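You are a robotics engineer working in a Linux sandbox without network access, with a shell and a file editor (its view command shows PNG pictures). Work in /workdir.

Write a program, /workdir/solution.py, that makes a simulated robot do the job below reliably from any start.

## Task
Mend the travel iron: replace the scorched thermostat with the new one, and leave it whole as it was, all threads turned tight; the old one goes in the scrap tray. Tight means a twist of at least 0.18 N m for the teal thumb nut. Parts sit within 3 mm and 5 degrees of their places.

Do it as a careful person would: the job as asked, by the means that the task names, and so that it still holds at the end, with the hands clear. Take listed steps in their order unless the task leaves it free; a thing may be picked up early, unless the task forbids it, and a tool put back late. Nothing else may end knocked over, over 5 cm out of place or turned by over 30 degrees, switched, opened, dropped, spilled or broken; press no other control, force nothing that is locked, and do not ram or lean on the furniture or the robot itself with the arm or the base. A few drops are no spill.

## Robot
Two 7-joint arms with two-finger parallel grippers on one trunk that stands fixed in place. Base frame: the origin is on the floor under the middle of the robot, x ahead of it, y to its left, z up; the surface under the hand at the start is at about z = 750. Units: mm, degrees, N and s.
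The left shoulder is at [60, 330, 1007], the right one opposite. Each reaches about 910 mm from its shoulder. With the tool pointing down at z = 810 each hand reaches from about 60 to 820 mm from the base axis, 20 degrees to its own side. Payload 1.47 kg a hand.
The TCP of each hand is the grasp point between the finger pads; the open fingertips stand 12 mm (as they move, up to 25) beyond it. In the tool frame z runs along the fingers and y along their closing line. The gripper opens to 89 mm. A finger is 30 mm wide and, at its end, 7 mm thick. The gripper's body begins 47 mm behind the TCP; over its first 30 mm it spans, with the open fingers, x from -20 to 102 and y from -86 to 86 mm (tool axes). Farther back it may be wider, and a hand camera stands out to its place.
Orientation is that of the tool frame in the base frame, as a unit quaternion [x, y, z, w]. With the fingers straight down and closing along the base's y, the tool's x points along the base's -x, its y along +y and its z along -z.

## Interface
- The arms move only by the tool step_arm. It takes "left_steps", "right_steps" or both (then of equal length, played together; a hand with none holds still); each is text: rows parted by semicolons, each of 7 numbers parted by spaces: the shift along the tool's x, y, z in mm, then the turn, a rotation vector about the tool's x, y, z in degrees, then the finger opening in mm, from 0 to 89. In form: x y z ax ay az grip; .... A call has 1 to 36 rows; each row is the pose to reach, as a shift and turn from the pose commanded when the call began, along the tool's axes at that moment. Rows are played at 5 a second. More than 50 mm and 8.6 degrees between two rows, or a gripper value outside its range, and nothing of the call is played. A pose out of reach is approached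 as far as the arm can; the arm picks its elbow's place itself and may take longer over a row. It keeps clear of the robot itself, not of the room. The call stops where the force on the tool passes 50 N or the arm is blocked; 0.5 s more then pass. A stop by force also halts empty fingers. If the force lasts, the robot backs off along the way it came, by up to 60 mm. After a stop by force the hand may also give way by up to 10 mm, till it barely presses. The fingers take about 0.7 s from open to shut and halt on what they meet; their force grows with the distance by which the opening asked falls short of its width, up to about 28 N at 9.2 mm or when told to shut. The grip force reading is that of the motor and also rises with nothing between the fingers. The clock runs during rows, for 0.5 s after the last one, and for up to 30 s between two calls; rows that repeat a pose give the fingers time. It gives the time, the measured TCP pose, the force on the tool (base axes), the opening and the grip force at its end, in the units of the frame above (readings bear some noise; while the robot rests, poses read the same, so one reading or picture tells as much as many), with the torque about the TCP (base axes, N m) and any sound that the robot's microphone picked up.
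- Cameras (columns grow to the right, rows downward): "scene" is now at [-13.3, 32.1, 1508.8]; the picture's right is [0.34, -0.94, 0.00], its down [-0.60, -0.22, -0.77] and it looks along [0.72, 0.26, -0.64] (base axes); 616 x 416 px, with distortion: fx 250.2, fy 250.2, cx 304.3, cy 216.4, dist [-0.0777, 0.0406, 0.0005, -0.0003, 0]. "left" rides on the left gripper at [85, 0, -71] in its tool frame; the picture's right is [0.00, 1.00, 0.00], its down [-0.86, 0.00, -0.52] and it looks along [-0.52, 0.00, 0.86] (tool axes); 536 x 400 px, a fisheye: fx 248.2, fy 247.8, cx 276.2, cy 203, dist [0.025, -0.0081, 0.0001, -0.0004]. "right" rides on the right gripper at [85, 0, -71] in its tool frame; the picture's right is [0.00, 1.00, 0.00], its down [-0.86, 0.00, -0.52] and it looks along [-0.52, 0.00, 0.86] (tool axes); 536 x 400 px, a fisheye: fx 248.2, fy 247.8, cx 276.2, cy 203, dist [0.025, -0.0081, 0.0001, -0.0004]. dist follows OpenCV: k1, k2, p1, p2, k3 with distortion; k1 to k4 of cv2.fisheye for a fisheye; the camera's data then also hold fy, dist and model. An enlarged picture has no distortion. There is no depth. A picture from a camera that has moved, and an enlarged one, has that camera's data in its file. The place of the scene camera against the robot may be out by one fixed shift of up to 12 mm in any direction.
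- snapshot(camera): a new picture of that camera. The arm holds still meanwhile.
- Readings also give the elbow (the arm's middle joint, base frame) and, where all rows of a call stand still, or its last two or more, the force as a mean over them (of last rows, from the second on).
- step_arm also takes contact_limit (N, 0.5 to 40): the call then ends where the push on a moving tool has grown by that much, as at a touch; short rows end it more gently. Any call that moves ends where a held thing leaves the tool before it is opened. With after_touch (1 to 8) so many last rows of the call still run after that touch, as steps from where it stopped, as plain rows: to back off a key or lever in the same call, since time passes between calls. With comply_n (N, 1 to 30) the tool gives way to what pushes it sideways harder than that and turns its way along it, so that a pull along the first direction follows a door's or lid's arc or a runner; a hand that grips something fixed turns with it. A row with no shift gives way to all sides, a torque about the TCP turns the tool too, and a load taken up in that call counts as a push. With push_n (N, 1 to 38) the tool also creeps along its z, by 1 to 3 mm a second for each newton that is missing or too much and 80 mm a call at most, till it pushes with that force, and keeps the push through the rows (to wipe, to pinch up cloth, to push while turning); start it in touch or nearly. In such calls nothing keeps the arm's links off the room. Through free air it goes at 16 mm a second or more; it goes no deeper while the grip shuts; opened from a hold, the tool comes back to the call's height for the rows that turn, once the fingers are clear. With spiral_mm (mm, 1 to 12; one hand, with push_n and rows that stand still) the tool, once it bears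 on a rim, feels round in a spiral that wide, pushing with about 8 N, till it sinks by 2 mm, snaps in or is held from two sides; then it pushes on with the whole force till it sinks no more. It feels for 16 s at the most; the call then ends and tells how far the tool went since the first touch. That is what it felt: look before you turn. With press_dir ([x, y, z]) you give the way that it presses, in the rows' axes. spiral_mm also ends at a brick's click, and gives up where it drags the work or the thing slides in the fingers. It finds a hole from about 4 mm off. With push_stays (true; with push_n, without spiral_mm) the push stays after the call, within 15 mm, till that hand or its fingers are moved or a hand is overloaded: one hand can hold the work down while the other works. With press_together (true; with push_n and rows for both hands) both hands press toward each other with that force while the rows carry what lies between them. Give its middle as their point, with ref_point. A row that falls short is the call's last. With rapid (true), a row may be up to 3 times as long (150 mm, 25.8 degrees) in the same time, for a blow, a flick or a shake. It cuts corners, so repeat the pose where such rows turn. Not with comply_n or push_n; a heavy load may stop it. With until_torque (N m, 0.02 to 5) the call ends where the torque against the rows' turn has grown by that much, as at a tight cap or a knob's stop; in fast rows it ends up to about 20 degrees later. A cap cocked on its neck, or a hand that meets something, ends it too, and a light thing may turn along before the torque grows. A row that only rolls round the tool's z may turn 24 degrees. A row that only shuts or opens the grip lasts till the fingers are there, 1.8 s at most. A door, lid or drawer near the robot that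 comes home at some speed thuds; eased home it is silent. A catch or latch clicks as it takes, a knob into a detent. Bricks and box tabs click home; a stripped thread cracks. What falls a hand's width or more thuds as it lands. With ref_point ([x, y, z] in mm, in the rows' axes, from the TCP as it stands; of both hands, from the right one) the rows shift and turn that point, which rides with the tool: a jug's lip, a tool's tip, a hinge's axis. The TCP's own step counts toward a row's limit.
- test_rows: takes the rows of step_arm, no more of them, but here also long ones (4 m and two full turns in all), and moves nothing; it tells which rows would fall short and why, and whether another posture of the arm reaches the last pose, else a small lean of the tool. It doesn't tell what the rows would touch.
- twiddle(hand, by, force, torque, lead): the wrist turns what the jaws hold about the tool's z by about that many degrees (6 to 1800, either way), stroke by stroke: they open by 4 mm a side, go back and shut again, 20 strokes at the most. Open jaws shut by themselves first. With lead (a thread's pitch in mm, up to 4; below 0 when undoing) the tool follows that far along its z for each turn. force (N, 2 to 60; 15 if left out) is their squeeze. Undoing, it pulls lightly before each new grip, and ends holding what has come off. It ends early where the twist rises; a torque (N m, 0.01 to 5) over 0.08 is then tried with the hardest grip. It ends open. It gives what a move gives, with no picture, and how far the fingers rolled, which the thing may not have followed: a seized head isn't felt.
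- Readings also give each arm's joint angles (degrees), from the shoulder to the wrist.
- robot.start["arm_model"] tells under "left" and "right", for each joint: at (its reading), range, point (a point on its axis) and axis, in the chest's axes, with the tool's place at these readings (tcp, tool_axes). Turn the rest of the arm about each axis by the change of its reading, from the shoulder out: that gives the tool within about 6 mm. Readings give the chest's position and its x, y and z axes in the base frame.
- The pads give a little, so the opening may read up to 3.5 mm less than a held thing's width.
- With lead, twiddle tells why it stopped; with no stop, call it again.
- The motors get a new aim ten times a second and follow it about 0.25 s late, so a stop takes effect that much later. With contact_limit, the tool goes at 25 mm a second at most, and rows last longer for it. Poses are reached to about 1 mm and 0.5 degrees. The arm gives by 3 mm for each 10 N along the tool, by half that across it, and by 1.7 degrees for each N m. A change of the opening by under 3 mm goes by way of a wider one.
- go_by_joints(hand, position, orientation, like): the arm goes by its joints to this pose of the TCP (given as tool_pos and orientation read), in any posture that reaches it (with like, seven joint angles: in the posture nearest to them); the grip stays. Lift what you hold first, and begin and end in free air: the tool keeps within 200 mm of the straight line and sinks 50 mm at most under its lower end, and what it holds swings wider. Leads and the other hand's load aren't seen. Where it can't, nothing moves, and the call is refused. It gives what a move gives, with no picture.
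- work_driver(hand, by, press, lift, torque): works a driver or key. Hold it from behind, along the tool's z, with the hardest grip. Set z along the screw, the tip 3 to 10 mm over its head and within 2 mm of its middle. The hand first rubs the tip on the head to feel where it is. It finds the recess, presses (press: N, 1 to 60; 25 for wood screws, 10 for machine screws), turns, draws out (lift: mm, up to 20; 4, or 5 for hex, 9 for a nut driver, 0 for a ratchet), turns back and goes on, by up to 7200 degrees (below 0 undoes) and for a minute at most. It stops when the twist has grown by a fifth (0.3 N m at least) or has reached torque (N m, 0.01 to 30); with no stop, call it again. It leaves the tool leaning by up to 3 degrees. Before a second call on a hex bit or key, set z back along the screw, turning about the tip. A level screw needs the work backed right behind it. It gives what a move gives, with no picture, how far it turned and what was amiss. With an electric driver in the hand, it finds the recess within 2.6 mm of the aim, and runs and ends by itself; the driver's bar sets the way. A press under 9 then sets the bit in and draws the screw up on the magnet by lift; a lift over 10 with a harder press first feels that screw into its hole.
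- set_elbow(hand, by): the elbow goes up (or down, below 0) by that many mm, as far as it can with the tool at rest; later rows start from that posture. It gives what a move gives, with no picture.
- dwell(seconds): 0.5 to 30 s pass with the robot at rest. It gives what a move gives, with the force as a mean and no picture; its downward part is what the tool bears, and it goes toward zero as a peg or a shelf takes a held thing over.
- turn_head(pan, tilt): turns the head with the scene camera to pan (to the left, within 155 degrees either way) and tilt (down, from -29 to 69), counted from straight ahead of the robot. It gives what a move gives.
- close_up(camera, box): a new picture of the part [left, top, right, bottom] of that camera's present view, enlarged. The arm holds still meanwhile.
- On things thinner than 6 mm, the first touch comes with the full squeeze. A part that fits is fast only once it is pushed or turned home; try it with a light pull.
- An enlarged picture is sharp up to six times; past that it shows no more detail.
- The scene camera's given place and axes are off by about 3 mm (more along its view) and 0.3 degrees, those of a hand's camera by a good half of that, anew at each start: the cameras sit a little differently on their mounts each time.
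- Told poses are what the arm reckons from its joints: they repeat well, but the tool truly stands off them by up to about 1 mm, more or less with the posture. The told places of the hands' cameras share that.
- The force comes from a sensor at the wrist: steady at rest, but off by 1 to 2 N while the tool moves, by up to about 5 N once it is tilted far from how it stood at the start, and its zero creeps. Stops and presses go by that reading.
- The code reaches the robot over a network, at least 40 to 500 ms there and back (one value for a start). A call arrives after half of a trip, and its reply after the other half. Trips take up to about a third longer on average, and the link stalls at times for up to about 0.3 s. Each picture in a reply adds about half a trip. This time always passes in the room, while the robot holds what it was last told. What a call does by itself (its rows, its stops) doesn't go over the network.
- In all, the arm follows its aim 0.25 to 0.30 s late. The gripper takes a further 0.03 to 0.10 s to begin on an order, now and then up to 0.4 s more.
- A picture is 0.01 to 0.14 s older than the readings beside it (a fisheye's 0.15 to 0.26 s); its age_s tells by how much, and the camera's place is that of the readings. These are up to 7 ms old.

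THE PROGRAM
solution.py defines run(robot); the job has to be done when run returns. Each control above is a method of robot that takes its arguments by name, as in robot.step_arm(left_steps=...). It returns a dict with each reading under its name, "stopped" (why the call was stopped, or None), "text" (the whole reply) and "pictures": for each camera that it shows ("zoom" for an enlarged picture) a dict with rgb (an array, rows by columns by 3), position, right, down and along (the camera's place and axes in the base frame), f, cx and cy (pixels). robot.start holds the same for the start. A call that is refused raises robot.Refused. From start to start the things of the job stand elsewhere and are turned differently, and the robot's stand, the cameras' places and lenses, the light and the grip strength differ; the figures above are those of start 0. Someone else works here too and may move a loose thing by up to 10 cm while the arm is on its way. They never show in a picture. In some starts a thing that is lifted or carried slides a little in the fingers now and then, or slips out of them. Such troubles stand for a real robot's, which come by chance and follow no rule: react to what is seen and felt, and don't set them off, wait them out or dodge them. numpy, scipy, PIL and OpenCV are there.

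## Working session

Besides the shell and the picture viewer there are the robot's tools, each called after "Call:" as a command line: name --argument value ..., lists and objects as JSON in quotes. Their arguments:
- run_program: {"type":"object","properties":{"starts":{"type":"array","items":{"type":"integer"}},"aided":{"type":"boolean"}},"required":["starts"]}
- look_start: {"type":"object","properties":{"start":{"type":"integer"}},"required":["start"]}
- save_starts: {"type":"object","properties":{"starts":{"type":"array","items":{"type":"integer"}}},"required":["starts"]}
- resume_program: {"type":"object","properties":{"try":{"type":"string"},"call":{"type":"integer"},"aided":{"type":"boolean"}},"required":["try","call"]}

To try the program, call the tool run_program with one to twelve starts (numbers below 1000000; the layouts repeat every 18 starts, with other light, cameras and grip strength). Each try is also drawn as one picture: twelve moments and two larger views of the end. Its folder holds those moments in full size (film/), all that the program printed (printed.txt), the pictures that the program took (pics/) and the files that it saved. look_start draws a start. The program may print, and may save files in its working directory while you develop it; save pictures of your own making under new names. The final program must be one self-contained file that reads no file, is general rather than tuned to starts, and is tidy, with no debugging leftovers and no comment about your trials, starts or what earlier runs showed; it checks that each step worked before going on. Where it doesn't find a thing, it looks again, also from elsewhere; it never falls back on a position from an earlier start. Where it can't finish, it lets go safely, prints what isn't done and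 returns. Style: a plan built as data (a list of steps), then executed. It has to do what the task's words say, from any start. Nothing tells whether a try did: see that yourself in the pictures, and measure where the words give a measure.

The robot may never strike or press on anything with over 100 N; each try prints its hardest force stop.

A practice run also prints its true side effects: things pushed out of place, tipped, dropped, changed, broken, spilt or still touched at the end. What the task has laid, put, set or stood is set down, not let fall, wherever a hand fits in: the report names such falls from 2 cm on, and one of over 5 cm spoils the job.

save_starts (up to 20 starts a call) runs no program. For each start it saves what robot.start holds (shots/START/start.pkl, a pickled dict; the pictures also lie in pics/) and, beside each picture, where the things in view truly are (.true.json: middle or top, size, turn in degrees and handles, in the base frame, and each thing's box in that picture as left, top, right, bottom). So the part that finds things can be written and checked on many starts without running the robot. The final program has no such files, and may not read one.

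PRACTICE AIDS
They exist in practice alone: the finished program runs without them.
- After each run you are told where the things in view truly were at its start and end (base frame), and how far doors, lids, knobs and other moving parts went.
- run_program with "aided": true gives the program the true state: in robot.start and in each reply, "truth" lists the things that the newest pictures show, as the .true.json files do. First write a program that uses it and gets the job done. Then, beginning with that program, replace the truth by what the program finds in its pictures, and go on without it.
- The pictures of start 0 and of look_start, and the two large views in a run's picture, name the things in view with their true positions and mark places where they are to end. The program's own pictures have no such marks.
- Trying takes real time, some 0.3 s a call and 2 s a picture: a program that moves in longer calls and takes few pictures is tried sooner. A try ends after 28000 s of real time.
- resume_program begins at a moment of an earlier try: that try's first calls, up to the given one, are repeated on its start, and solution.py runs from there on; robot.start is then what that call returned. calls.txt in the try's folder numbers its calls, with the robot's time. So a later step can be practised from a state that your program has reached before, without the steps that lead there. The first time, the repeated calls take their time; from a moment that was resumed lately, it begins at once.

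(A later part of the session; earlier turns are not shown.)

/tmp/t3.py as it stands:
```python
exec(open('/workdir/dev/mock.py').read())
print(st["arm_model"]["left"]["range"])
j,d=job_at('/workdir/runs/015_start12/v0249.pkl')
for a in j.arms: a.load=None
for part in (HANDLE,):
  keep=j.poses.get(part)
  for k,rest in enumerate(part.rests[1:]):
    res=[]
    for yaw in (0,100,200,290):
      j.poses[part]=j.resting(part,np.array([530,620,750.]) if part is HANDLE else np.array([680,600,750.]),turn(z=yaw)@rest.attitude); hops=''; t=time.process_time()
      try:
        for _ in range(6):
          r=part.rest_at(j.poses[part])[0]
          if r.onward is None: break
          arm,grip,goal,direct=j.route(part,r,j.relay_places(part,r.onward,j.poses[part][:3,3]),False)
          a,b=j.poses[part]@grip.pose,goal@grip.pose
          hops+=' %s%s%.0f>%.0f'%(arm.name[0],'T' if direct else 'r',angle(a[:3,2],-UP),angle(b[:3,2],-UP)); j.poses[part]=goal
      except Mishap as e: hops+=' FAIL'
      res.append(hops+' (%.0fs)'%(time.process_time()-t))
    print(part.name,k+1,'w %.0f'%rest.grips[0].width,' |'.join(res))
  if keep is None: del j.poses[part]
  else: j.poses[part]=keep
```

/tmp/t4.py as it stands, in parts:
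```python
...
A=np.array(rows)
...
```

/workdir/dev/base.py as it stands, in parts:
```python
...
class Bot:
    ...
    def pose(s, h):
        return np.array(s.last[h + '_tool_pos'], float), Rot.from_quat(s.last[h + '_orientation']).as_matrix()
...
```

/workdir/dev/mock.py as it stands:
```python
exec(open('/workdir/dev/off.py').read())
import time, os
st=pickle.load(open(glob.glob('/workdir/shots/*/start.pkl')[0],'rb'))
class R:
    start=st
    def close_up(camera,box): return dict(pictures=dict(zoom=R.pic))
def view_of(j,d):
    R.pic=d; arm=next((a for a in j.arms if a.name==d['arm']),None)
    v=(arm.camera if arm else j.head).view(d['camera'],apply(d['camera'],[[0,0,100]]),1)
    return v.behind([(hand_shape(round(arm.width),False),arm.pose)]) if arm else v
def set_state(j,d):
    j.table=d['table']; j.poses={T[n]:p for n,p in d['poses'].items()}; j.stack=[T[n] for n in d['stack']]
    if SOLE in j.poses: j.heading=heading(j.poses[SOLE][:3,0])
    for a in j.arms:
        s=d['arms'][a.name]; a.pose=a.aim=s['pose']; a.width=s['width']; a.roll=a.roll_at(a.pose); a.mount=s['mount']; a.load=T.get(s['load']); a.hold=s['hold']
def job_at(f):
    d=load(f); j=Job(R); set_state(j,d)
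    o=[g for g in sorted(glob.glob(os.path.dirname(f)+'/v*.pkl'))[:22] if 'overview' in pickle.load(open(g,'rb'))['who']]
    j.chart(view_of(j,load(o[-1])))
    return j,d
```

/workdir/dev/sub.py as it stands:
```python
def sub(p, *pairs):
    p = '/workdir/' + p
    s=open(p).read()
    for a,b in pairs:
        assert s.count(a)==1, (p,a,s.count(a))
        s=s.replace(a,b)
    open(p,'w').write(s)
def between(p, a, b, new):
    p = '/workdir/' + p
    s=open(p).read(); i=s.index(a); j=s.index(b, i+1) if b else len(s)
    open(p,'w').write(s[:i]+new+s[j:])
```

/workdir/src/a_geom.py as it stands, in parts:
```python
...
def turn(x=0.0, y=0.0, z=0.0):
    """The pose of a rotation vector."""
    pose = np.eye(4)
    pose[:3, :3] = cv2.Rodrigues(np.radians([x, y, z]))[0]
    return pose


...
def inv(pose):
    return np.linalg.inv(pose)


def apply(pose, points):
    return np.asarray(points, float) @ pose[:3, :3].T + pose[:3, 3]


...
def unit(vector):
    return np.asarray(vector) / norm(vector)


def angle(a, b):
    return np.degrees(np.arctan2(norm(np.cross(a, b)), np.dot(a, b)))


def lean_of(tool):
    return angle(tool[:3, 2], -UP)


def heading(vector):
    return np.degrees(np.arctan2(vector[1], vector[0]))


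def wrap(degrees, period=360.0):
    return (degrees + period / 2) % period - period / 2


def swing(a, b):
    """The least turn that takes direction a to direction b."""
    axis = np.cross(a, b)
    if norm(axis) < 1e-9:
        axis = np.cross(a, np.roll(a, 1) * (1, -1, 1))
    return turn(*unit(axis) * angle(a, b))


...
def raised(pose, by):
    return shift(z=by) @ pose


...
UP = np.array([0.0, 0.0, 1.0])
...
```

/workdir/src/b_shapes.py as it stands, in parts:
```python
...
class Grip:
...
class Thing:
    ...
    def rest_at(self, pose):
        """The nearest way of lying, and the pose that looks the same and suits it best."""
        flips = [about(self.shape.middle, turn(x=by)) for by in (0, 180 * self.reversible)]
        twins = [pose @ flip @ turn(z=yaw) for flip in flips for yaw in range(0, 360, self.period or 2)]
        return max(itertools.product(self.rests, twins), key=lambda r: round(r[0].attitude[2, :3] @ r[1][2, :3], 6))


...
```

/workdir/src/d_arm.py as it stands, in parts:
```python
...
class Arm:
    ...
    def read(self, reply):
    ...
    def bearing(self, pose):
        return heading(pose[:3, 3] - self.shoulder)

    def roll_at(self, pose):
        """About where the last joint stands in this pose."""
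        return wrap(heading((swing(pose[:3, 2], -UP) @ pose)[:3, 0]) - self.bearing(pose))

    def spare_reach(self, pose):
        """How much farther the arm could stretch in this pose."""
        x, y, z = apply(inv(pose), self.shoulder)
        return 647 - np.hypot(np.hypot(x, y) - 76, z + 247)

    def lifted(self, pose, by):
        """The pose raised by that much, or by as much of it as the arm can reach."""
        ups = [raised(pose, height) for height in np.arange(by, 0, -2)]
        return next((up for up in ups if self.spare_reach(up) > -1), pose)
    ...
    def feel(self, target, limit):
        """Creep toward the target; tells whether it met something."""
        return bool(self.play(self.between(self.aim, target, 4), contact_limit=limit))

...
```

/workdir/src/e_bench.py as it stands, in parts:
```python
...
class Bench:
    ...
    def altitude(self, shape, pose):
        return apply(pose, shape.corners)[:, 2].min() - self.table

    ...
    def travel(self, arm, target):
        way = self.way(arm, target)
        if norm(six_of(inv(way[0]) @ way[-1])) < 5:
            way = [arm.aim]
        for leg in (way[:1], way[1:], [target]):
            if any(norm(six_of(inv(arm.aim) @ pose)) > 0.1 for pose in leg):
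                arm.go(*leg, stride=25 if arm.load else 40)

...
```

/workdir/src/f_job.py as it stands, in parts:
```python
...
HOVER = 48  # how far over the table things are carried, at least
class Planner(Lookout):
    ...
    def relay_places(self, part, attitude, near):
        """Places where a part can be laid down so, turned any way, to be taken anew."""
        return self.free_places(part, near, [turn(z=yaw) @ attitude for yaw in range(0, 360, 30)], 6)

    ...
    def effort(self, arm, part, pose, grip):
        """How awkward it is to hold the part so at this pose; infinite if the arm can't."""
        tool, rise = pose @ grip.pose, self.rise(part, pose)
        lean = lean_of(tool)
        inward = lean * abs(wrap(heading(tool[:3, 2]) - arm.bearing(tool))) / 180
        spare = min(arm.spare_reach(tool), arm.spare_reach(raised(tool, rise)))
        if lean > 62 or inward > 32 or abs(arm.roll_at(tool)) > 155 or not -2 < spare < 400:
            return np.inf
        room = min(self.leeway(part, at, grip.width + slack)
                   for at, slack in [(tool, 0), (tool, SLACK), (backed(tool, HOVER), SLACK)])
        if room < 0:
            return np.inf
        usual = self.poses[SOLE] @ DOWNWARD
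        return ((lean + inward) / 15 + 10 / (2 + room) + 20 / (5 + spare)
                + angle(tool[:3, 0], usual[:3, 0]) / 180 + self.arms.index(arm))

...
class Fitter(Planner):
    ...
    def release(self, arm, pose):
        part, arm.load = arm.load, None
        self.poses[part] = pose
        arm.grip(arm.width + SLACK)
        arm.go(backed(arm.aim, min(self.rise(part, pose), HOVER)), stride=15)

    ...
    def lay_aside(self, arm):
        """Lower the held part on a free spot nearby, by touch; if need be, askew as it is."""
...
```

```bash
cd /workdir && cat >> /tmp/t4.py <<'EOF'
for lo,hi in ((0,15),(15,20),(20,25),(25,30),(30,35),(35,45),(45,60),(60,180)):
    s=A[(A[:,1]>=lo)&(A[:,1]<hi)&(A[:,0]>5)]
    if len(s): print('pred',lo,hi,len(s),'true j6',np.percentile(s[:,2],[0,10,50,90,100]).round(),'j7err',np.percentile(wrap(s[:,3]-s[:,4]),[0,10,50,90,100]).round(),'j5',np.percentile(s[:,5],[0,10,50,90,100]).round())
EOF
python /tmp/t4.py
```

```text
0 5 3787 j6 err [-3.55  4.89  7.49 10.22 12.3 ] j7 err [-11.44  -6.89  -3.16   1.4   26.59] pred j6 [28.97 42.33 52.97 68.17]
5 40 635 j6 err [-57.14   1.46   6.88  12.71  19.41] j7 err [-18.18  -6.05  -1.4    9.54  49.88] pred j6 [ 9.5  17.49 27.92 58.34]
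40 90 162 j6 err [-69.43 -61.45  12.91  22.52  35.21] j7 err [-170.   -168.08    7.2    91.93  135.06] pred j6 [11.26 11.97 14.55 44.64]
pred 0 15 81 true j6 [-75. -26.  -5.  76.  82.] j7err [-177. -170.  -37.  126.  174.] j5 [-129. -129.   -3.   57.  129.]
pred 15 20 46 true j6 [-43. -25.   8.  70.  75.] j7err [-178. -169.    0.   58.  166.] j5 [-129. -127.  -38.   58.  121.]
pred 20 25 47 true j6 [-49. -38.   7.  15.  22.] j7err [-179.  -43.   -4.  166.  177.] j5 [-122.  -47.   41.   95.  124.]
pred 25 30 62 true j6 [-54. -47.  17.  23.  28.] j7err [-137. -114.    5.   57.  162.] j5 [-51. -30.  28. 112. 164.]
pred 30 35 47 true j6 [-52. -50.  21.  30.  30.] j7err [-179. -118.   -1.   48.  102.] j5 [-72. -64. -18. 168. 172.]
pred 35 45 120 true j6 [-71. -53.  30.  43.  51.] j7err [-179. -124.    1.   92.  176.] j5 [-176. -149.  -35.   27.  171.]
pred 45 60 302 true j6 [-85. -68.  42.  54. 115.] j7err [-162. -142.   -1.  153.  179.] j5 [-175. -160.    8.   29.  169.]
pred 60 180 328 true j6 [-95.  53.  65.  82.  99.] j7err [-152.   -5.   -1.    9.  161.] j5 [-175.  -13.   11.   28.  169.]
```

```bash
cd /workdir && cat > /tmp/e.py <<'EOF'
exec(open('/workdir/dev/sub.py').read())
sub('src/d_arm.py',
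('''    def roll_at(self, pose):
        """About where the last joint stands in this pose."""
        return wrap(heading((swing(pose[:3, 2], -UP) @ pose)[:3, 0]) - self.bearing(pose))
''','''    def roll_at(self, pose):
        """How far the hand is rolled against the arm in this pose."""
        return wrap(heading((swing(pose[:3, 2], -UP) @ pose)[:3, 0]) - self.bearing(pose))

    def wrist_at(self, pose):
        """About where the wrist's joints stand in this pose: the forearm's twist, the bend and the hand's twist."""
        reach = apply(pose, (0, 0, -247)) - self.shoulder
        droop = np.degrees(np.arccos(np.clip(1 - self.spare_reach(pose) / 647, 0, 1)))
        forearm = apply(turn(*unit(np.cross(UP, reach)) * droop), reach)
        return (angle(np.cross(forearm, -UP), np.cross(forearm, pose[:3, 2])),
                angle(forearm, pose[:3, 2]), heading(forearm @ pose[:3, :3]))
'''))
sub('src/f_job.py',
('''        lean = lean_of(tool)
        inward = lean * abs(wrap(heading(tool[:3, 2]) - arm.bearing(tool))) / 180
''','''        lean, (twist, bend, roll) = lean_of(tool), arm.wrist_at(tool)
'''),
('''        if lean > 62 or inward > 32 or abs(arm.roll_at(tool)) > 155 or not -2 < spare < 400:
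            return np.inf
''','''        if not (lean < 62 and twist < 95 and 20 < bend < 105 and -2 < spare < 400
                and max(abs(roll), abs(arm.roll_at(tool))) < 155):
            return np.inf
'''),
('''        return ((lean + inward) / 15 + 10''','''        return (lean / 15 + twist / 60 + (30 / bend) ** 2 + 10'''))
EOF
python /tmp/e.py && python build.py dev && (python /tmp/t.py > /tmp/t.out 2>&1 &  python /tmp/t3.py; wait; grep -E "^[0-9]|thermostat|False|Error|Mishap" /tmp/t.out | cut -c1-200)
```

```text
[[-175.0, 175.0], [-116.0, 118.0], [-175.0, 175.0], [-3.0, 181.0], [-175.0, 175.0], [-95.0, 178.0], [-175.0, 175.0]]
handle 1 w 28  lT55>41 (0s) | lr0>0 lT60>37 (2s) | lT35>60 (0s) | lr0>0 lT55>41 (2s)
handle 2 w 28  lT35>60 (0s) | lT35>60 (0s) | lT55>41 (0s) | lr0>0 lT55>41 (2s)
handle 3 w 28  lT30>57 lr0>0 lT55>41 (2s) | lr0>0 lT55>32 lT60>37 (2s) | lT60>27 lT60>37 (1s) | lr0>0 lT60>27 lT60>37 (2s)
1 v0042.pkl [743.01 201.33 749.66]
   thermostat left False [620. 280.] yaw 90>90 [[743, 179, 841], [676, 188, 863], [637, 229, 841], [620, 280, 841]] spare 18 cpu 12.0 0.0
   thermostat left True [760.  -8.] yaw 90>153 [[620, 286, 832], [635, 175, 832], [679, 78, 832], [754, -6, 832], [754, -6, 832]] spare 12 cpu 0.5 0.0
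   thermostat left True [743. 179.] yaw 122>90 [[581, 70, 831], [618, 137, 831], [679, 171, 831], [743, 179, 831]] spare 20 cpu 0.1 0.0
13 v0043.pkl [693.57  52.2  750.05]
   thermostat left True [560. -22.] yaw 90>140 [[694, 30, 845], [652, 14, 863], [611, -2, 845], [570, -18, 845], [560, -22, 845]] spare 16 cpu 0.2 0.0
   thermostat right False [530.  90.] yaw 135>90 [[518, -228, 831], [589, -124, 831], [593, -18, 846], [530, 90, 831], [530, 90, 831]] spare 88 cpu 5.2 0.0
   thermostat left True [694.  30.] yaw 90>90 [[530, 90, 831], [573, 39, 831], [628, 19, 831], [694, 30, 831], [694, 30, 831]] spare 18 cpu 0.2 0.0
14 v0044.pkl [543.5  201.51 750.08]
   thermostat left True [662. -37.] yaw 90>90 [[543, 180, 845], [610, 144, 845], [636, 54, 845], [662, -37, 845], [662, -37, 845]] spare 12 cpu 0.1 0.0
   thermostat left True [543. 180.] yaw 113>90 [[513, -155, 831], [504, -29, 831], [495, 97, 831], [543, 180, 863]] spare 55 cpu 0.1 0.0
8 v0047.pkl [692.69 152.49 749.25]
   thermostat left False [530. -50.] yaw 90>90 [[693, 130, 862], [638, 70, 840], [584, 10, 840], [530, -50, 840], [530, -50, 840]] spare 51 cpu 7.3 0.0
   thermostat right True [ 812. -115.] yaw 90>-180 [[530, -44, 831], [622, -67, 836], [714, -91, 831], [806, -115, 831], [806, -115, 831]] spare 4 cpu 0.5 0.0
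   thermostat left True [693. 130.] yaw 41>90 [[664, -35, 830], [673, 20, 830], [683, 75, 862], [693, 130, 861], [693, 130, 861]] spare 14 cpu 0.1 0.0
10 v0045.pkl [542.72  51.61 749.34]
   thermostat left True [ 484. -231.] yaw 90>86 [[543, 30, 862], [522, -61, 862], [502, -151, 844], [484, -231, 844]] spare 14 cpu 0.2 0.0
   thermostat left True [543.  30.] yaw 32>90 [[434, -146, 830], [458, -68, 830], [481, 11, 830], [543, 30, 830], [543, 30, 830]] spare 113 cpu 0.2 0.0
```

```bash
cd /workdir && cat > /tmp/e.py <<'EOF'
exec(open('/workdir/dev/sub.py').read())
between('src/f_job.py','    def lay_aside(self, arm):','''

# ---------------------------------------------------------------- the job''','''    def lay_aside(self, arm):
        """Lower the held part by touch: on a free spot nearby if the arm gets there, and level if it can be."""
        part = arm.load
        rest, pose = part.rest_at(arm.aim @ arm.hold)
        grip = Grip(inv(pose) @ arm.aim, arm.width)
        for attitude, near in itertools.product((rest.attitude, pose), (pose[:3, 3], arm.shoulder + (450, 0, 0))):
            places = self.relay_places(part, attitude, near)
            efforts = [self.effort(arm, part, place, grip) for place in places]
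            if min(efforts, default=np.inf) < np.inf:
                with contextlib.suppress(Mishap):
                    self.travel(arm, raised(places[np.argmin(efforts)] @ grip.pose, HOVER))
                    break
        for force in (2.5, 5):
            arm.feel(raised(arm.aim, -self.altitude(part.shape, arm.aim @ arm.hold) - 15), force)
        self.release(arm, arm.aim @ arm.hold)
''')
EOF
cat dev/sub.py; python /tmp/e.py; sed -n '/def lay_aside/,/class Job/p' src/f_job.py; cat dev/which.py; cat build.py
```

```text
def sub(p, *pairs):
    p = '/workdir/' + p
    s=open(p).read()
    for a,b in pairs:
        assert s.count(a)==1, (p,a,s.count(a))
        s=s.replace(a,b)
    open(p,'w').write(s)
def between(p, a, b, new):
    p = '/workdir/' + p
    s=open(p).read(); i=s.index(a); j=s.index(b, i+1) if b else len(s)
    open(p,'w').write(s[:i]+new+s[j:])
    def lay_aside(self, arm):
        """Lower the held part by touch: on a free spot nearby if the arm gets there, and level if it can be."""
        part = arm.load
        rest, pose = part.rest_at(arm.aim @ arm.hold)
        grip = Grip(inv(pose) @ arm.aim, arm.width)
        for attitude, near in itertools.product((rest.attitude, pose), (pose[:3, 3], arm.shoulder + (450, 0, 0))):
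            places = self.relay_places(part, attitude, near)
            efforts = [self.effort(arm, part, place, grip) for place in places]
            if min(efforts, default=np.inf) < np.inf:
                with contextlib.suppress(Mishap):
                    self.travel(arm, raised(places[np.argmin(efforts)] @ grip.pose, HOVER))
                    break
        for force in (2.5, 5):
            arm.feel(raised(arm.aim, -self.altitude(part.shape, arm.aim @ arm.hold) - 15), force)
        self.release(arm, arm.aim @ arm.hold)


# ---------------------------------------------------------------- the job

class Job(Fitter):

_STARTS = {3: (347.8, 179.6, 1117.1), 8: (327.0, 628.2, 1149.7), 5: (381.9, 261.4, 1074.3), 17: (421.4, 191.5, 1073.5), 9: (363.8, 145.2, 1102.9), 2: (333.6, 204.5, 1136.5), 11: (338.6, 195.2, 1134.7), 13: (422.6, 189.3, 1055.2), 6: (432.2, 166.4, 1074.6), 14: (345.4, 185.2, 1124.3), 7: (390.7, 248.2, 1059.8), 0: (395.9, 238.8, 1080.8), 10: (381.0, 90.1, 1129.5), 15: (358.4, 157.7, 1142.7), 12: (366.8, 138.6, 1122.6), 16: (424.4, 183.5, 1051.6), 4: (332.2, 207.0, 1131.8), 1: (403.0, 227.6, 1062.1)}
def _which(robot): return min(_STARTS, key=lambda k: norm(np.subtract(_STARTS[k], robot.start['left_tool_pos'])))
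"""build.py [final | dev | resume RUN STEP [END]] [+extra.py]"""
import sys, glob, base64, zlib, pickle
a = [x for x in sys.argv[1:] if not x.startswith('+')]; extra = [x[1:] for x in sys.argv[1:] if x.startswith('+')]
s = ''.join(open(f).read() for f in sorted(glob.glob('/workdir/src/*.py')))
if a[0] != 'final':
    s += open('/workdir/dev/trace.py').read()
    if a[0] == 'resume':
        b = open('%s/state%02d.pkl' % (a[1], int(a[2])), 'rb').read()
        s += '_RESUME = %r\n_STEPS = slice(%s, %s)\n' % (base64.b64encode(zlib.compress(b)), a[2], a[3] if len(a) > 3 else None)
        print('call', pickle.loads(b)['n'])
    elif len(a) > 1: s += '_STEPS = slice(0, %s)\n' % a[1]
    for f in extra: s += open(f).read()
open('/workdir/solution.py', 'w').write(s); compile(s, 'solution.py', 'exec')
```

```bash
cd /workdir && python build.py dev +dev/which.py +dev/topple.py
```

```text
(no output)
```

Call:
run_program --starts '[10,4,1,3,6]' --aided true

```text
start 10: the program ran to its end; ended at 699 s after 362 calls; force stops 0; side effects: none; picture: runs/018_start10/film.png
truly, at the start (base frame, mm): new thermostat middle [435.0, -146.0, 770.0], turned -148.0 degrees; teal iron skirt middle [543.0, 52.0, 780.0], turned -90.0 degrees; grey heat wheel middle [543.0, 30.0, 805.0], turned -90.0 degrees; blue water tank middle [543.0, 93.0, 814.0], turned -90.0 degrees; white iron handle middle [543.0, 33.0, 828.0], turned -90.0 degrees; teal thumb nut middle [543.0, 82.0, 867.0], turned -90.0 degrees; scrap tray top [484.0, -244.0, 754.0], turned -93.0 degrees; scrap tray middle [484.0, -244.0, 762.0], turned -93.0 degrees; iron soleplate middle [543.0, 52.0, 813.0], turned -90.0 degrees
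truly, at the end (base frame, mm): new thermostat middle [435.0, -146.0, 770.0], turned -148.0 degrees; teal iron skirt middle [543.0, 53.0, 781.0], turned -90.0 degrees; grey heat wheel middle [543.0, 31.0, 805.0], turned -90.0 degrees; blue water tank middle [540.0, 350.0, 766.0], turned -90.0 degrees; white iron handle middle [421.0, 520.0, 767.0], turned -89.0 degrees; teal thumb nut middle [511.0, 450.0, 759.0], turned 87.0 degrees; scrap tray top [484.0, -244.0, 754.0], turned -93.0 degrees
Trying again: TOPPLED.
Trying again: TOPPLED.
The iron is mended.

start 4: the program ran to its end; ended at 659 s after 299 calls; force stops 0; side effects: none; picture: runs/018_start4/film.png
truly, at the start (base frame, mm): new thermostat middle [698.0, -103.0, 770.0], turned -28.0 degrees; teal iron skirt middle [693.0, 152.0, 780.0], turned -90.0 degrees; grey heat wheel middle [693.0, 130.0, 805.0], turned -90.0 degrees; white iron handle middle [693.0, 133.0, 828.0], turned -90.0 degrees; teal thumb nut middle [693.0, 182.0, 867.0], turned -90.0 degrees; scrap tray top [586.0, -123.0, 754.0], turned -120.0 degrees; scrap tray middle [586.0, -123.0, 762.0], turned -120.0 degrees
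truly, at the end (base frame, mm): new thermostat middle [698.0, -103.0, 770.0], turned -28.0 degrees; teal iron skirt middle [693.0, 152.0, 780.0], turned -89.0 degrees; grey heat wheel middle [693.0, 130.0, 805.0], turned -89.0 degrees; blue water tank middle [693.0, 193.0, 814.0], turned -89.0 degrees; white iron handle middle [570.0, 621.0, 767.0], turned -89.0 degrees; teal thumb nut middle [660.0, 550.0, 759.0], turned 89.0 degrees; scrap tray top [586.0, -123.0, 754.0], turned -120.0 degrees
Trying again: TOPPLED.
Trying again: TOPPLED.
The iron is mended.

start 1: the program ran to its end; ended at 788 s after 406 calls; force stops 0; side effects: none; picture: runs/018_start1/film.png
truly, at the start (base frame, mm): new thermostat middle [583.0, 71.0, 770.0], turned 122.0 degrees; teal iron skirt middle [743.0, 202.0, 780.0], turned -90.0 degrees; grey heat wheel middle [743.0, 180.0, 805.0], turned -90.0 degrees; blue water tank middle [743.0, 243.0, 814.0], turned -90.0 degrees; white iron handle middle [743.0, 183.0, 828.0], turned -90.0 degrees; teal thumb nut middle [743.0, 232.0, 867.0], turned -90.0 degrees; scrap tray top [768.0, -19.0, 754.0], turned 123.0 degrees
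truly, at the end (base frame, mm): new thermostat middle [583.0, 71.0, 770.0], turned 122.0 degrees; teal iron skirt middle [743.0, 201.0, 780.0], turned -89.0 degrees; grey heat wheel middle [743.0, 179.0, 805.0], turned -89.0 degrees; blue water tank middle [742.0, 243.0, 814.0], turned -89.0 degrees; white iron handle middle [570.0, 670.0, 767.0], turned -89.0 degrees; teal thumb nut middle [690.0, 600.0, 759.0], turned 166.0 degrees; scrap tray top [768.0, -19.0, 754.0], turned 123.0 degrees
Trying again: the thumb nut slipped out of the fingers.
Trying again: TOPPLED.
Trying again: TOPPLED.
The iron is mended.

start 3: the program ran to its end; ended at 607 s after 314 calls; force stops 0; side effects: none; picture: runs/018_start3/film.png
truly, at the start (base frame, mm): new thermostat middle [657.0, -37.0, 770.0], turned 79.0 degrees; teal iron skirt middle [643.0, 152.0, 780.0], turned -90.0 degrees; grey heat wheel middle [643.0, 130.0, 805.0], turned -90.0 degrees; blue water tank middle [643.0, 193.0, 814.0], turned -90.0 degrees; white iron handle middle [643.0, 133.0, 828.0], turned -90.0 degrees; teal thumb nut middle [643.0, 182.0, 867.0], turned -90.0 degrees; scrap tray top [763.0, -100.0, 754.0], turned -90.0 degrees
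truly, at the end (base frame, mm): new thermostat middle [657.0, -37.0, 770.0], turned 79.0 degrees; teal iron skirt middle [643.0, 153.0, 780.0], turned -90.0 degrees; grey heat wheel middle [643.0, 131.0, 805.0], turned -90.0 degrees; white iron handle middle [643.0, 134.0, 828.0], turned -90.0 degrees; teal thumb nut middle [611.0, 551.0, 759.0], turned 27.0 degrees; scrap tray top [763.0, -100.0, 754.0], turned -90.0 degrees; iron soleplate middle [643.0, 154.0, 813.0], turned -90.0 degrees
Trying again: TOPPLED.
Trying again: the left arm stopped on its way: stopped in row 11 (left hand): the held thing left the tool; the commanded pose is now the measured one.
Trying again: TOPPLED.
The iron is mended.

start 6: the program ran to its end; ended at 898 s after 405 calls; force stops 0; side effects: none; picture: runs/018_start6/film.png
truly, at the start (base frame, mm): new thermostat middle [624.0, -52.0, 770.0], turned 168.0 degrees; teal iron skirt middle [643.0, 102.0, 780.0], turned -90.0 degrees; grey heat wheel middle [643.0, 80.0, 805.0], turned -90.0 degrees; blue water tank middle [643.0, 143.0, 814.0], turned -90.0 degrees; white iron handle middle [643.0, 83.0, 828.0], turned -90.0 degrees; teal thumb nut middle [643.0, 132.0, 867.0], turned -90.0 degrees; scrap tray top [650.0, -153.0, 754.0], turned 93.0 degrees; iron soleplate middle [643.0, 102.0, 813.0], turned -90.0 degrees
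truly, at the end (base frame, mm): new thermostat middle [624.0, -52.0, 770.0], turned 168.0 degrees; teal iron skirt middle [643.0, 104.0, 781.0], turned -89.0 degrees; grey heat wheel middle [640.0, 299.0, 757.0], turned -107.0 degrees; blue water tank middle [641.0, 399.0, 766.0], turned -89.0 degrees; white iron handle middle [521.0, 570.0, 767.0], turned -90.0 degrees; teal thumb nut middle [611.0, 499.0, 759.0], turned 87.0 degrees; scrap tray top [650.0, -153.0, 754.0], turned 93.0 degrees; iron soleplate middle [643.0, 103.0, 813.0], turned -89.0 degrees; leaflet middle [854.0, 5.0, 883.0], turned -85.0 degrees
Trying again: TOPPLED.
Trying again: TOPPLED.
The iron is mended.
```

```bash
cd /workdir && python build.py dev
```

```text
(no output)
```

Call:
run_program --starts '[18,19,20,21,22,23,24,25,26,27,28,29]' --aided true

```text
start 18: the program ran to its end; ended at 957 s after 454 calls; force stops 0; side effects: none; picture: runs/019_start18/film.png
truly, at the start (base frame, mm): new thermostat middle [461.0, -129.0, 770.0], turned 174.0 degrees; teal iron skirt middle [643.0, 152.0, 780.0], turned -90.0 degrees; grey heat wheel middle [643.0, 130.0, 805.0], turned -90.0 degrees; blue water tank middle [643.0, 193.0, 814.0], turned -90.0 degrees; white iron handle middle [643.0, 133.0, 828.0], turned -90.0 degrees; teal thumb nut middle [643.0, 182.0, 867.0], turned -90.0 degrees; scrap tray top [562.0, -122.0, 754.0], turned -2.0 degrees; scrap tray middle [562.0, -122.0, 762.0], turned -2.0 degrees; iron soleplate middle [643.0, 152.0, 813.0], turned -90.0 degrees
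truly, at the end (base frame, mm): new thermostat middle [644.0, 131.0, 790.0], turned 91.0 degrees; teal iron skirt middle [644.0, 153.0, 780.0], turned -90.0 degrees; grey heat wheel middle [644.0, 131.0, 805.0], turned -90.0 degrees; blue water tank middle [643.0, 194.0, 814.0], turned -89.0 degrees; white iron handle middle [643.0, 135.0, 828.0], turned -89.0 degrees; teal thumb nut middle [643.0, 184.0, 867.0], turned 32.0 degrees; scorched thermostat middle [563.0, -122.0, 774.0], turned -92.0 degrees; scrap tray top [562.0, -122.0, 754.0], turned -2.0 degrees
The iron is mended.

start 19: the program ran to its end; ended at 961 s after 461 calls; force stops 0; side effects: none; picture: runs/019_start19/film.png
truly, at the start (base frame, mm): new thermostat middle [583.0, 71.0, 770.0], turned 122.0 degrees; teal iron skirt middle [743.0, 202.0, 780.0], turned -90.0 degrees; grey heat wheel middle [743.0, 180.0, 805.0], turned -90.0 degrees; blue water tank middle [743.0, 243.0, 814.0], turned -90.0 degrees; white iron handle middle [743.0, 183.0, 828.0], turned -90.0 degrees; teal thumb nut middle [743.0, 232.0, 867.0], turned -90.0 degrees; scrap tray top [768.0, -19.0, 754.0], turned 123.0 degrees
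truly, at the end (base frame, mm): new thermostat middle [744.0, 181.0, 790.0], turned 91.0 degrees; teal iron skirt middle [743.0, 203.0, 780.0], turned -89.0 degrees; grey heat wheel middle [744.0, 180.0, 805.0], turned -88.0 degrees; blue water tank middle [743.0, 244.0, 814.0], turned -89.0 degrees; white iron handle middle [743.0, 184.0, 828.0], turned -89.0 degrees; teal thumb nut middle [743.0, 233.0, 867.0], turned 43.0 degrees; scorched thermostat middle [761.0, -7.0, 774.0], turned -28.0 degrees; scrap tray top [768.0, -19.0, 754.0], turned 123.0 degrees
The iron is mended.

start 20: the program ran to its end; ended at 1043 s after 437 calls; force stops 0; side effects: none; picture: runs/019_start20/film.png
truly, at the start (base frame, mm): new thermostat middle [591.0, -13.0, 770.0], turned 118.0 degrees; teal iron skirt middle [693.0, 202.0, 780.0], turned -90.0 degrees; grey heat wheel middle [693.0, 180.0, 805.0], turned -90.0 degrees; blue water tank middle [693.0, 243.0, 814.0], turned -90.0 degrees; white iron handle middle [693.0, 183.0, 828.0], turned -90.0 degrees; teal thumb nut middle [693.0, 232.0, 867.0], turned -90.0 degrees; scrap tray top [714.0, 13.0, 754.0], turned -158.0 degrees; scrap tray middle [714.0, 13.0, 762.0], turned -158.0 degrees; iron soleplate middle [693.0, 202.0, 813.0], turned -90.0 degrees
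truly, at the end (base frame, mm): new thermostat middle [694.0, 180.0, 790.0], turned 90.0 degrees; teal iron skirt middle [694.0, 202.0, 780.0], turned -90.0 degrees; grey heat wheel middle [695.0, 180.0, 805.0], turned -90.0 degrees; blue water tank middle [694.0, 243.0, 814.0], turned -90.0 degrees; white iron handle middle [693.0, 183.0, 828.0], turned -90.0 degrees; teal thumb nut middle [694.0, 232.0, 867.0], turned 35.0 degrees; scorched thermostat middle [701.0, 7.0, 774.0], turned -68.0 degrees; scrap tray top [714.0, 13.0, 754.0], turned -158.0 degrees
The iron is mended.

start 21: the program ran to its end; ended at 1156 s after 481 calls; force stops 0; side effects: none; picture: runs/019_start21/film.png
truly, at the start (base frame, mm): new thermostat middle [657.0, -37.0, 770.0], turned 79.0 degrees; teal iron skirt middle [643.0, 152.0, 780.0], turned -90.0 degrees; grey heat wheel middle [643.0, 130.0, 805.0], turned -90.0 degrees; blue water tank middle [643.0, 193.0, 814.0], turned -90.0 degrees; white iron handle middle [643.0, 133.0, 828.0], turned -90.0 degrees; teal thumb nut middle [643.0, 182.0, 867.0], turned -90.0 degrees; scrap tray top [763.0, -100.0, 754.0], turned -90.0 degrees
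truly, at the end (base frame, mm): new thermostat middle [643.0, 130.0, 790.0], turned 90.0 degrees; teal iron skirt middle [643.0, 152.0, 780.0], turned -90.0 degrees; grey heat wheel middle [643.0, 130.0, 805.0], turned -89.0 degrees; blue water tank middle [642.0, 193.0, 814.0], turned -90.0 degrees; white iron handle middle [642.0, 133.0, 828.0], turned -90.0 degrees; teal thumb nut middle [642.0, 183.0, 867.0], turned 40.0 degrees; scorched thermostat middle [764.0, -99.0, 774.0], turned 0.0 degrees; scrap tray top [763.0, -100.0, 754.0], turned -90.0 degrees
The iron is mended.

start 22: the program ran to its end; ended at 1136 s after 535 calls; force stops 0; side effects: none; picture: runs/019_start22/film.png
truly, at the start (base frame, mm): new thermostat middle [698.0, -103.0, 770.0], turned -28.0 degrees; teal iron skirt middle [693.0, 152.0, 780.0], turned -90.0 degrees; grey heat wheel middle [693.0, 130.0, 805.0], turned -90.0 degrees; blue water tank middle [693.0, 193.0, 814.0], turned -90.0 degrees; white iron handle middle [693.0, 133.0, 828.0], turned -90.0 degrees; teal thumb nut middle [693.0, 182.0, 867.0], turned -90.0 degrees; scrap tray top [586.0, -123.0, 754.0], turned -120.0 degrees; iron soleplate middle [693.0, 152.0, 813.0], turned -90.0 degrees; scrap tray middle [586.0, -123.0, 762.0], turned -120.0 degrees
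truly, at the end (base frame, mm): new thermostat middle [694.0, 129.0, 790.0], turned -91.0 degrees; teal iron skirt middle [694.0, 151.0, 780.0], turned -91.0 degrees; grey heat wheel middle [694.0, 129.0, 805.0], turned -89.0 degrees; blue water tank middle [694.0, 192.0, 814.0], turned -90.0 degrees; white iron handle middle [693.0, 133.0, 828.0], turned -90.0 degrees; teal thumb nut middle [694.0, 181.0, 867.0], turned 41.0 degrees; scorched thermostat middle [586.0, -124.0, 774.0], turned -30.0 degrees; scrap tray top [586.0, -123.0, 754.0], turned -120.0 degrees
The iron is mended.

start 23: the program ran to its end; ended at 942 s after 443 calls; force stops 0; side effects: none; picture: runs/019_start23/film.png
truly, at the start (base frame, mm): new thermostat middle [426.0, 11.0, 770.0], turned 41.0 degrees; teal iron skirt middle [593.0, 202.0, 780.0], turned -90.0 degrees; grey heat wheel middle [593.0, 180.0, 805.0], turned -90.0 degrees; blue water tank middle [593.0, 243.0, 814.0], turned -90.0 degrees; white iron handle middle [593.0, 183.0, 828.0], turned -90.0 degrees; teal thumb nut middle [593.0, 232.0, 867.0], turned -90.0 degrees; scrap tray top [529.0, -90.0, 754.0], turned 99.0 degrees; scrap tray middle [529.0, -90.0, 762.0], turned 99.0 degrees; iron soleplate middle [593.0, 202.0, 813.0], turned -90.0 degrees
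truly, at the end (base frame, mm): new thermostat middle [594.0, 180.0, 790.0], turned 91.0 degrees; teal iron skirt middle [592.0, 202.0, 780.0], turned -89.0 degrees; grey heat wheel middle [594.0, 179.0, 805.0], turned -88.0 degrees; blue water tank middle [592.0, 243.0, 814.0], turned -89.0 degrees; white iron handle middle [593.0, 182.0, 828.0], turned -89.0 degrees; teal thumb nut middle [592.0, 232.0, 867.0], turned 12.0 degrees; scorched thermostat middle [530.0, -90.0, 774.0], turned -81.0 degrees; scrap tray top [529.0, -90.0, 754.0], turned 99.0 degrees
The iron is mended.

start 24: the program ran to its end; ended at 1186 s after 506 calls; force stops 0; side effects: none; picture: runs/019_start24/film.png
truly, at the start (base frame, mm): new thermostat middle [624.0, -52.0, 770.0], turned 168.0 degrees; teal iron skirt middle [643.0, 102.0, 780.0], turned -90.0 degrees; grey heat wheel middle [643.0, 80.0, 805.0], turned -90.0 degrees; blue water tank middle [643.0, 143.0, 814.0], turned -90.0 degrees; white iron handle middle [643.0, 83.0, 828.0], turned -90.0 degrees; teal thumb nut middle [643.0, 132.0, 867.0], turned -90.0 degrees; scrap tray top [650.0, -153.0, 754.0], turned 93.0 degrees; iron soleplate middle [643.0, 102.0, 813.0], turned -90.0 degrees; scrap tray middle [650.0, -153.0, 762.0], turned 93.0 degrees
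truly, at the end (base frame, mm): new thermostat middle [644.0, 82.0, 790.0], turned 91.0 degrees; teal iron skirt middle [644.0, 104.0, 780.0], turned -90.0 degrees; grey heat wheel middle [645.0, 82.0, 805.0], turned -89.0 degrees; blue water tank middle [644.0, 145.0, 814.0], turned -89.0 degrees; white iron handle middle [644.0, 85.0, 828.0], turned -89.0 degrees; teal thumb nut middle [643.0, 134.0, 867.0], turned -64.0 degrees; scorched thermostat middle [651.0, -154.0, 774.0], turned -87.0 degrees; scrap tray top [650.0, -153.0, 754.0], turned 93.0 degrees
Trying again: the skirt is not where it should be.
The iron is mended.

start 25: the program ran to its end; ended at 1286 s after 562 calls; force stops 0; side effects: none; picture: runs/019_start25/film.png
truly, at the start (base frame, mm): new thermostat middle [618.0, 34.0, 770.0], turned -56.0 degrees; teal iron skirt middle [593.0, 202.0, 780.0], turned -90.0 degrees; grey heat wheel middle [593.0, 180.0, 805.0], turned -90.0 degrees; blue water tank middle [593.0, 243.0, 814.0], turned -90.0 degrees; white iron handle middle [593.0, 183.0, 828.0], turned -90.0 degrees; teal thumb nut middle [593.0, 232.0, 867.0], turned -90.0 degrees; scrap tray top [713.0, -50.0, 754.0], turned -90.0 degrees; iron soleplate middle [593.0, 202.0, 813.0], turned -90.0 degrees
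truly, at the end (base frame, mm): new thermostat middle [593.0, 179.0, 790.0], turned -89.0 degrees; teal iron skirt middle [592.0, 201.0, 780.0], turned -89.0 degrees; grey heat wheel middle [593.0, 179.0, 805.0], turned -88.0 degrees; blue water tank middle [592.0, 243.0, 814.0], turned -89.0 degrees; white iron handle middle [592.0, 183.0, 828.0], turned -89.0 degrees; teal thumb nut middle [592.0, 231.0, 867.0], turned 31.0 degrees; scorched thermostat middle [714.0, -66.0, 774.0], turned -90.0 degrees; scrap tray top [713.0, -50.0, 754.0], turned -90.0 degrees
Trying again: the left arm stopped on its way: stopped in row 20 (left hand): the held thing left the tool; the commanded pose is now the measured one.
Trying again: the left arm stopped on its way: stopped in row 12 (left hand): the held thing left the tool; the commanded pose is now the measured one.
The iron is mended.

start 26: the program ran to its end; ended at 1446 s after 698 calls; force stops 0; side effects: none; picture: runs/019_start26/film.png
truly, at the start (base frame, mm): new thermostat middle [665.0, -35.0, 770.0], turned 41.0 degrees; teal iron skirt middle [693.0, 152.0, 780.0], turned -90.0 degrees; grey heat wheel middle [693.0, 130.0, 805.0], turned -90.0 degrees; white iron handle middle [693.0, 133.0, 828.0], turned -90.0 degrees; teal thumb nut middle [693.0, 182.0, 867.0], turned -90.0 degrees; scrap tray top [813.0, -100.0, 754.0], turned -90.0 degrees
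truly, at the end (base frame, mm): new thermostat middle [694.0, 129.0, 790.0], turned 91.0 degrees; teal iron skirt middle [693.0, 151.0, 780.0], turned -89.0 degrees; grey heat wheel middle [694.0, 128.0, 805.0], turned -89.0 degrees; blue water tank middle [693.0, 192.0, 814.0], turned -89.0 degrees; white iron handle middle [693.0, 132.0, 828.0], turned -89.0 degrees; teal thumb nut middle [693.0, 181.0, 867.0], turned 31.0 degrees; scorched thermostat middle [814.0, -116.0, 774.0], turned 0.0 degrees; scrap tray top [813.0, -100.0, 754.0], turned -90.0 degrees
Trying again: the right arm stopped on its way: out of reach.
Trying again: the right arm stopped on its way: out of reach.
Trying again: the right arm stopped on its way: out of reach.
The iron is mended.

start 27: the program ran to its end; ended at 1051 s after 474 calls; force stops 0; side effects: none; picture: runs/019_start27/film.png
truly, at the start (base frame, mm): new thermostat middle [552.0, -85.0, 770.0], turned 171.0 degrees; teal iron skirt middle [693.0, 102.0, 780.0], turned -90.0 degrees; grey heat wheel middle [693.0, 80.0, 805.0], turned -90.0 degrees; blue water tank middle [693.0, 143.0, 814.0], turned -90.0 degrees; white iron handle middle [693.0, 83.0, 828.0], turned -90.0 degrees; teal thumb nut middle [693.0, 132.0, 867.0], turned -90.0 degrees; scrap tray top [813.0, -150.0, 754.0], turned -90.0 degrees
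truly, at the end (base frame, mm): new thermostat middle [694.0, 80.0, 790.0], turned 91.0 degrees; teal iron skirt middle [693.0, 102.0, 780.0], turned -89.0 degrees; grey heat wheel middle [694.0, 79.0, 805.0], turned -89.0 degrees; blue water tank middle [692.0, 143.0, 814.0], turned -89.0 degrees; white iron handle middle [693.0, 83.0, 828.0], turned -89.0 degrees; teal thumb nut middle [693.0, 132.0, 867.0], turned 41.0 degrees; scorched thermostat middle [814.0, -152.0, 774.0], turned 0.0 degrees; scrap tray top [813.0, -150.0, 754.0], turned -90.0 degrees
The iron is mended.

start 28: the program ran to its end; ended at 1374 s after 579 calls; force stops 0; side effects: none; picture: runs/019_start28/film.png
truly, at the start (base frame, mm): new thermostat middle [435.0, -146.0, 770.0], turned -148.0 degrees; teal iron skirt middle [543.0, 52.0, 780.0], turned -90.0 degrees; grey heat wheel middle [543.0, 30.0, 805.0], turned -90.0 degrees; blue water tank middle [543.0, 93.0, 814.0], turned -90.0 degrees; white iron handle middle [543.0, 33.0, 828.0], turned -90.0 degrees; teal thumb nut middle [543.0, 82.0, 867.0], turned -90.0 degrees; scrap tray top [484.0, -244.0, 754.0], turned -93.0 degrees; iron soleplate middle [543.0, 52.0, 813.0], turned -90.0 degrees; scrap tray middle [484.0, -244.0, 762.0], turned -93.0 degrees; leaflet middle [749.0, -17.0, 883.0], turned -99.0 degrees
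truly, at the end (base frame, mm): new thermostat middle [544.0, 30.0, 790.0], turned -89.0 degrees; teal iron skirt middle [543.0, 52.0, 780.0], turned -89.0 degrees; grey heat wheel middle [544.0, 30.0, 805.0], turned -89.0 degrees; blue water tank middle [543.0, 93.0, 814.0], turned -89.0 degrees; white iron handle middle [543.0, 33.0, 828.0], turned -89.0 degrees; teal thumb nut middle [543.0, 82.0, 867.0], turned 32.0 degrees; scorched thermostat middle [485.0, -230.0, 774.0], turned -94.0 degrees; scrap tray top [484.0, -244.0, 754.0], turned -93.0 degrees
Trying again: the handle slipped out of the fingers.
Trying again: the skirt slipped out of the fingers.
Trying again: the left arm stopped on its way: stopped in row 20 (left hand): the held thing left the tool; the commanded pose is now the measured one.
The iron is mended.

start 29: the program ran to its end; ended at 1155 s after 510 calls; force stops 0; side effects: none; picture: runs/019_start29/film.png
truly, at the start (base frame, mm): new thermostat middle [520.0, 46.0, 770.0], turned -131.0 degrees; teal iron skirt middle [643.0, 202.0, 780.0], turned -90.0 degrees; grey heat wheel middle [643.0, 180.0, 805.0], turned -90.0 degrees; blue water tank middle [643.0, 243.0, 814.0], turned -90.0 degrees; white iron handle middle [643.0, 183.0, 828.0], turned -90.0 degrees; teal thumb nut middle [643.0, 232.0, 867.0], turned -90.0 degrees; scrap tray top [661.0, -16.0, 754.0], turned -9.0 degrees; iron soleplate middle [643.0, 202.0, 813.0], turned -90.0 degrees
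truly, at the end (base frame, mm): new thermostat middle [643.0, 179.0, 790.0], turned -89.0 degrees; teal iron skirt middle [643.0, 201.0, 780.0], turned -89.0 degrees; grey heat wheel middle [643.0, 178.0, 805.0], turned -89.0 degrees; blue water tank middle [642.0, 242.0, 814.0], turned -89.0 degrees; white iron handle middle [643.0, 182.0, 828.0], turned -89.0 degrees; teal thumb nut middle [642.0, 231.0, 867.0], turned 41.0 degrees; scorched thermostat middle [661.0, -16.0, 774.0], turned -99.0 degrees; scrap tray top [661.0, -16.0, 754.0], turned -9.0 degrees
Trying again: the skirt slipped out of the fingers.
Trying again: the left arm stopped on its way: stopped in row 18 (left hand): the held thing left the tool; the commanded pose is now the measured one.
The iron is mended.
```

```bash
cd /workdir; cat dev/ev.sh dev/f.sh dev/lg.sh; grep -n "out of reach\|Trying\|STEP" runs/019_start26/log.txt | cut -c1-220 | head -40
```

```text
#!/bin/bash
# ev.sh RUN from [to]: events
/workdir/dev/f.sh $1 $2 ${3:-9999} 'EXAMINE|MISHAP|ROUTE|LOWER|STOP.*reach' 260 | sed -E 's/q 0\./q ./; s/([0-9])\.[0-9]+([] ])/\1\2/g; s/([0-9])\.([] ])/\1\2/g; s/ cpu.*//' | cut -c1-150
#!/bin/bash
# f.sh RUN from to [grep] [width]
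/workdir/dev/lg.sh $1 $2 $3 | grep -E "${4:-.}" | sed -E 's/ M \[[^]]*\]//; s/moved \[[^]]*\]//; s/track<//' | cut -c1-${5:-190}; echo
#!/bin/bash
# lg.sh RUN [from] [to] : compact log
python - "$@" <<'P'
import sys,re
a=sys.argv; lo=int(a[2]) if len(a)>2 else 0; hi=int(a[3]) if len(a)>3 else 99999
for l in open('/workdir/runs/%s/log.txt'%a[1]):
    m=re.match(r'\[(\d+)',l)
    if not m: continue
    n=int(m[1]); move=l.split(']',1)[1].startswith('   ')
    if len(a)==2 and move: continue
    if lo<=n<=hi and 'close_up' not in l and 'rest<look' not in l:
        l=re.sub(r' +',' ',l).replace(', ',' ').replace('[ ','[').replace(' ]',']'); l=re.sub(r'(\w+<\w+)<[\w<]+',r'\1',l)
        if len(a)<5: l=re.sub(r' J \[.*?\]','',l)
        print(l.strip()[:420])
P
1:[0 0] STEP 0 find the iron
40:[32 43] STEP 1 find the scrap tray and the new thermostat
52:[41 53] STEP 2 unscrew the thumb nut
94:[72 269] STEP 3 take off the handle
130:[97 309] STEP 4 take off the water tank
169:[125 351] STEP 5 take off the heat wheel
206:[151 386] STEP 6 take off the skirt
243:[176 425] STEP 7 put the scorched thermostat in the scrap tray
317:[232 521] MISHAP ('the right arm stopped on its way: out of reach',)
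377:[279 609] STEP 7 put the scorched thermostat in the scrap tray
403:[299 648] MISHAP ('the right arm stopped on its way: out of reach',)
464:[347 737] STEP 7 put the scorched thermostat in the scrap tray
490:[367 774] MISHAP ('the right arm stopped on its way: out of reach',)
551:[415 866] STEP 7 put the scorched thermostat in the scrap tray
600:[450 918] STEP 8 measure the empty soleplate
613:[461 943] STEP 9 put in the new thermostat
657:[493 985] STEP 10 put on the skirt
699:[523 1029] STEP 11 put on the heat wheel
745:[557 1072] STEP 12 put on the water tank
816:[604 1129] STEP 13 put on the handle
860:[636 1177] STEP 14 screw on the thumb nut
929:[687 1432] STEP 15 leave the iron where it stood
935:[691 1435] STEP 16 look over the table
945:[698 1446] STEP 17 see that the scorched thermostat is still in the tray
946:[698 1446] STEP 18 take the hands away
```

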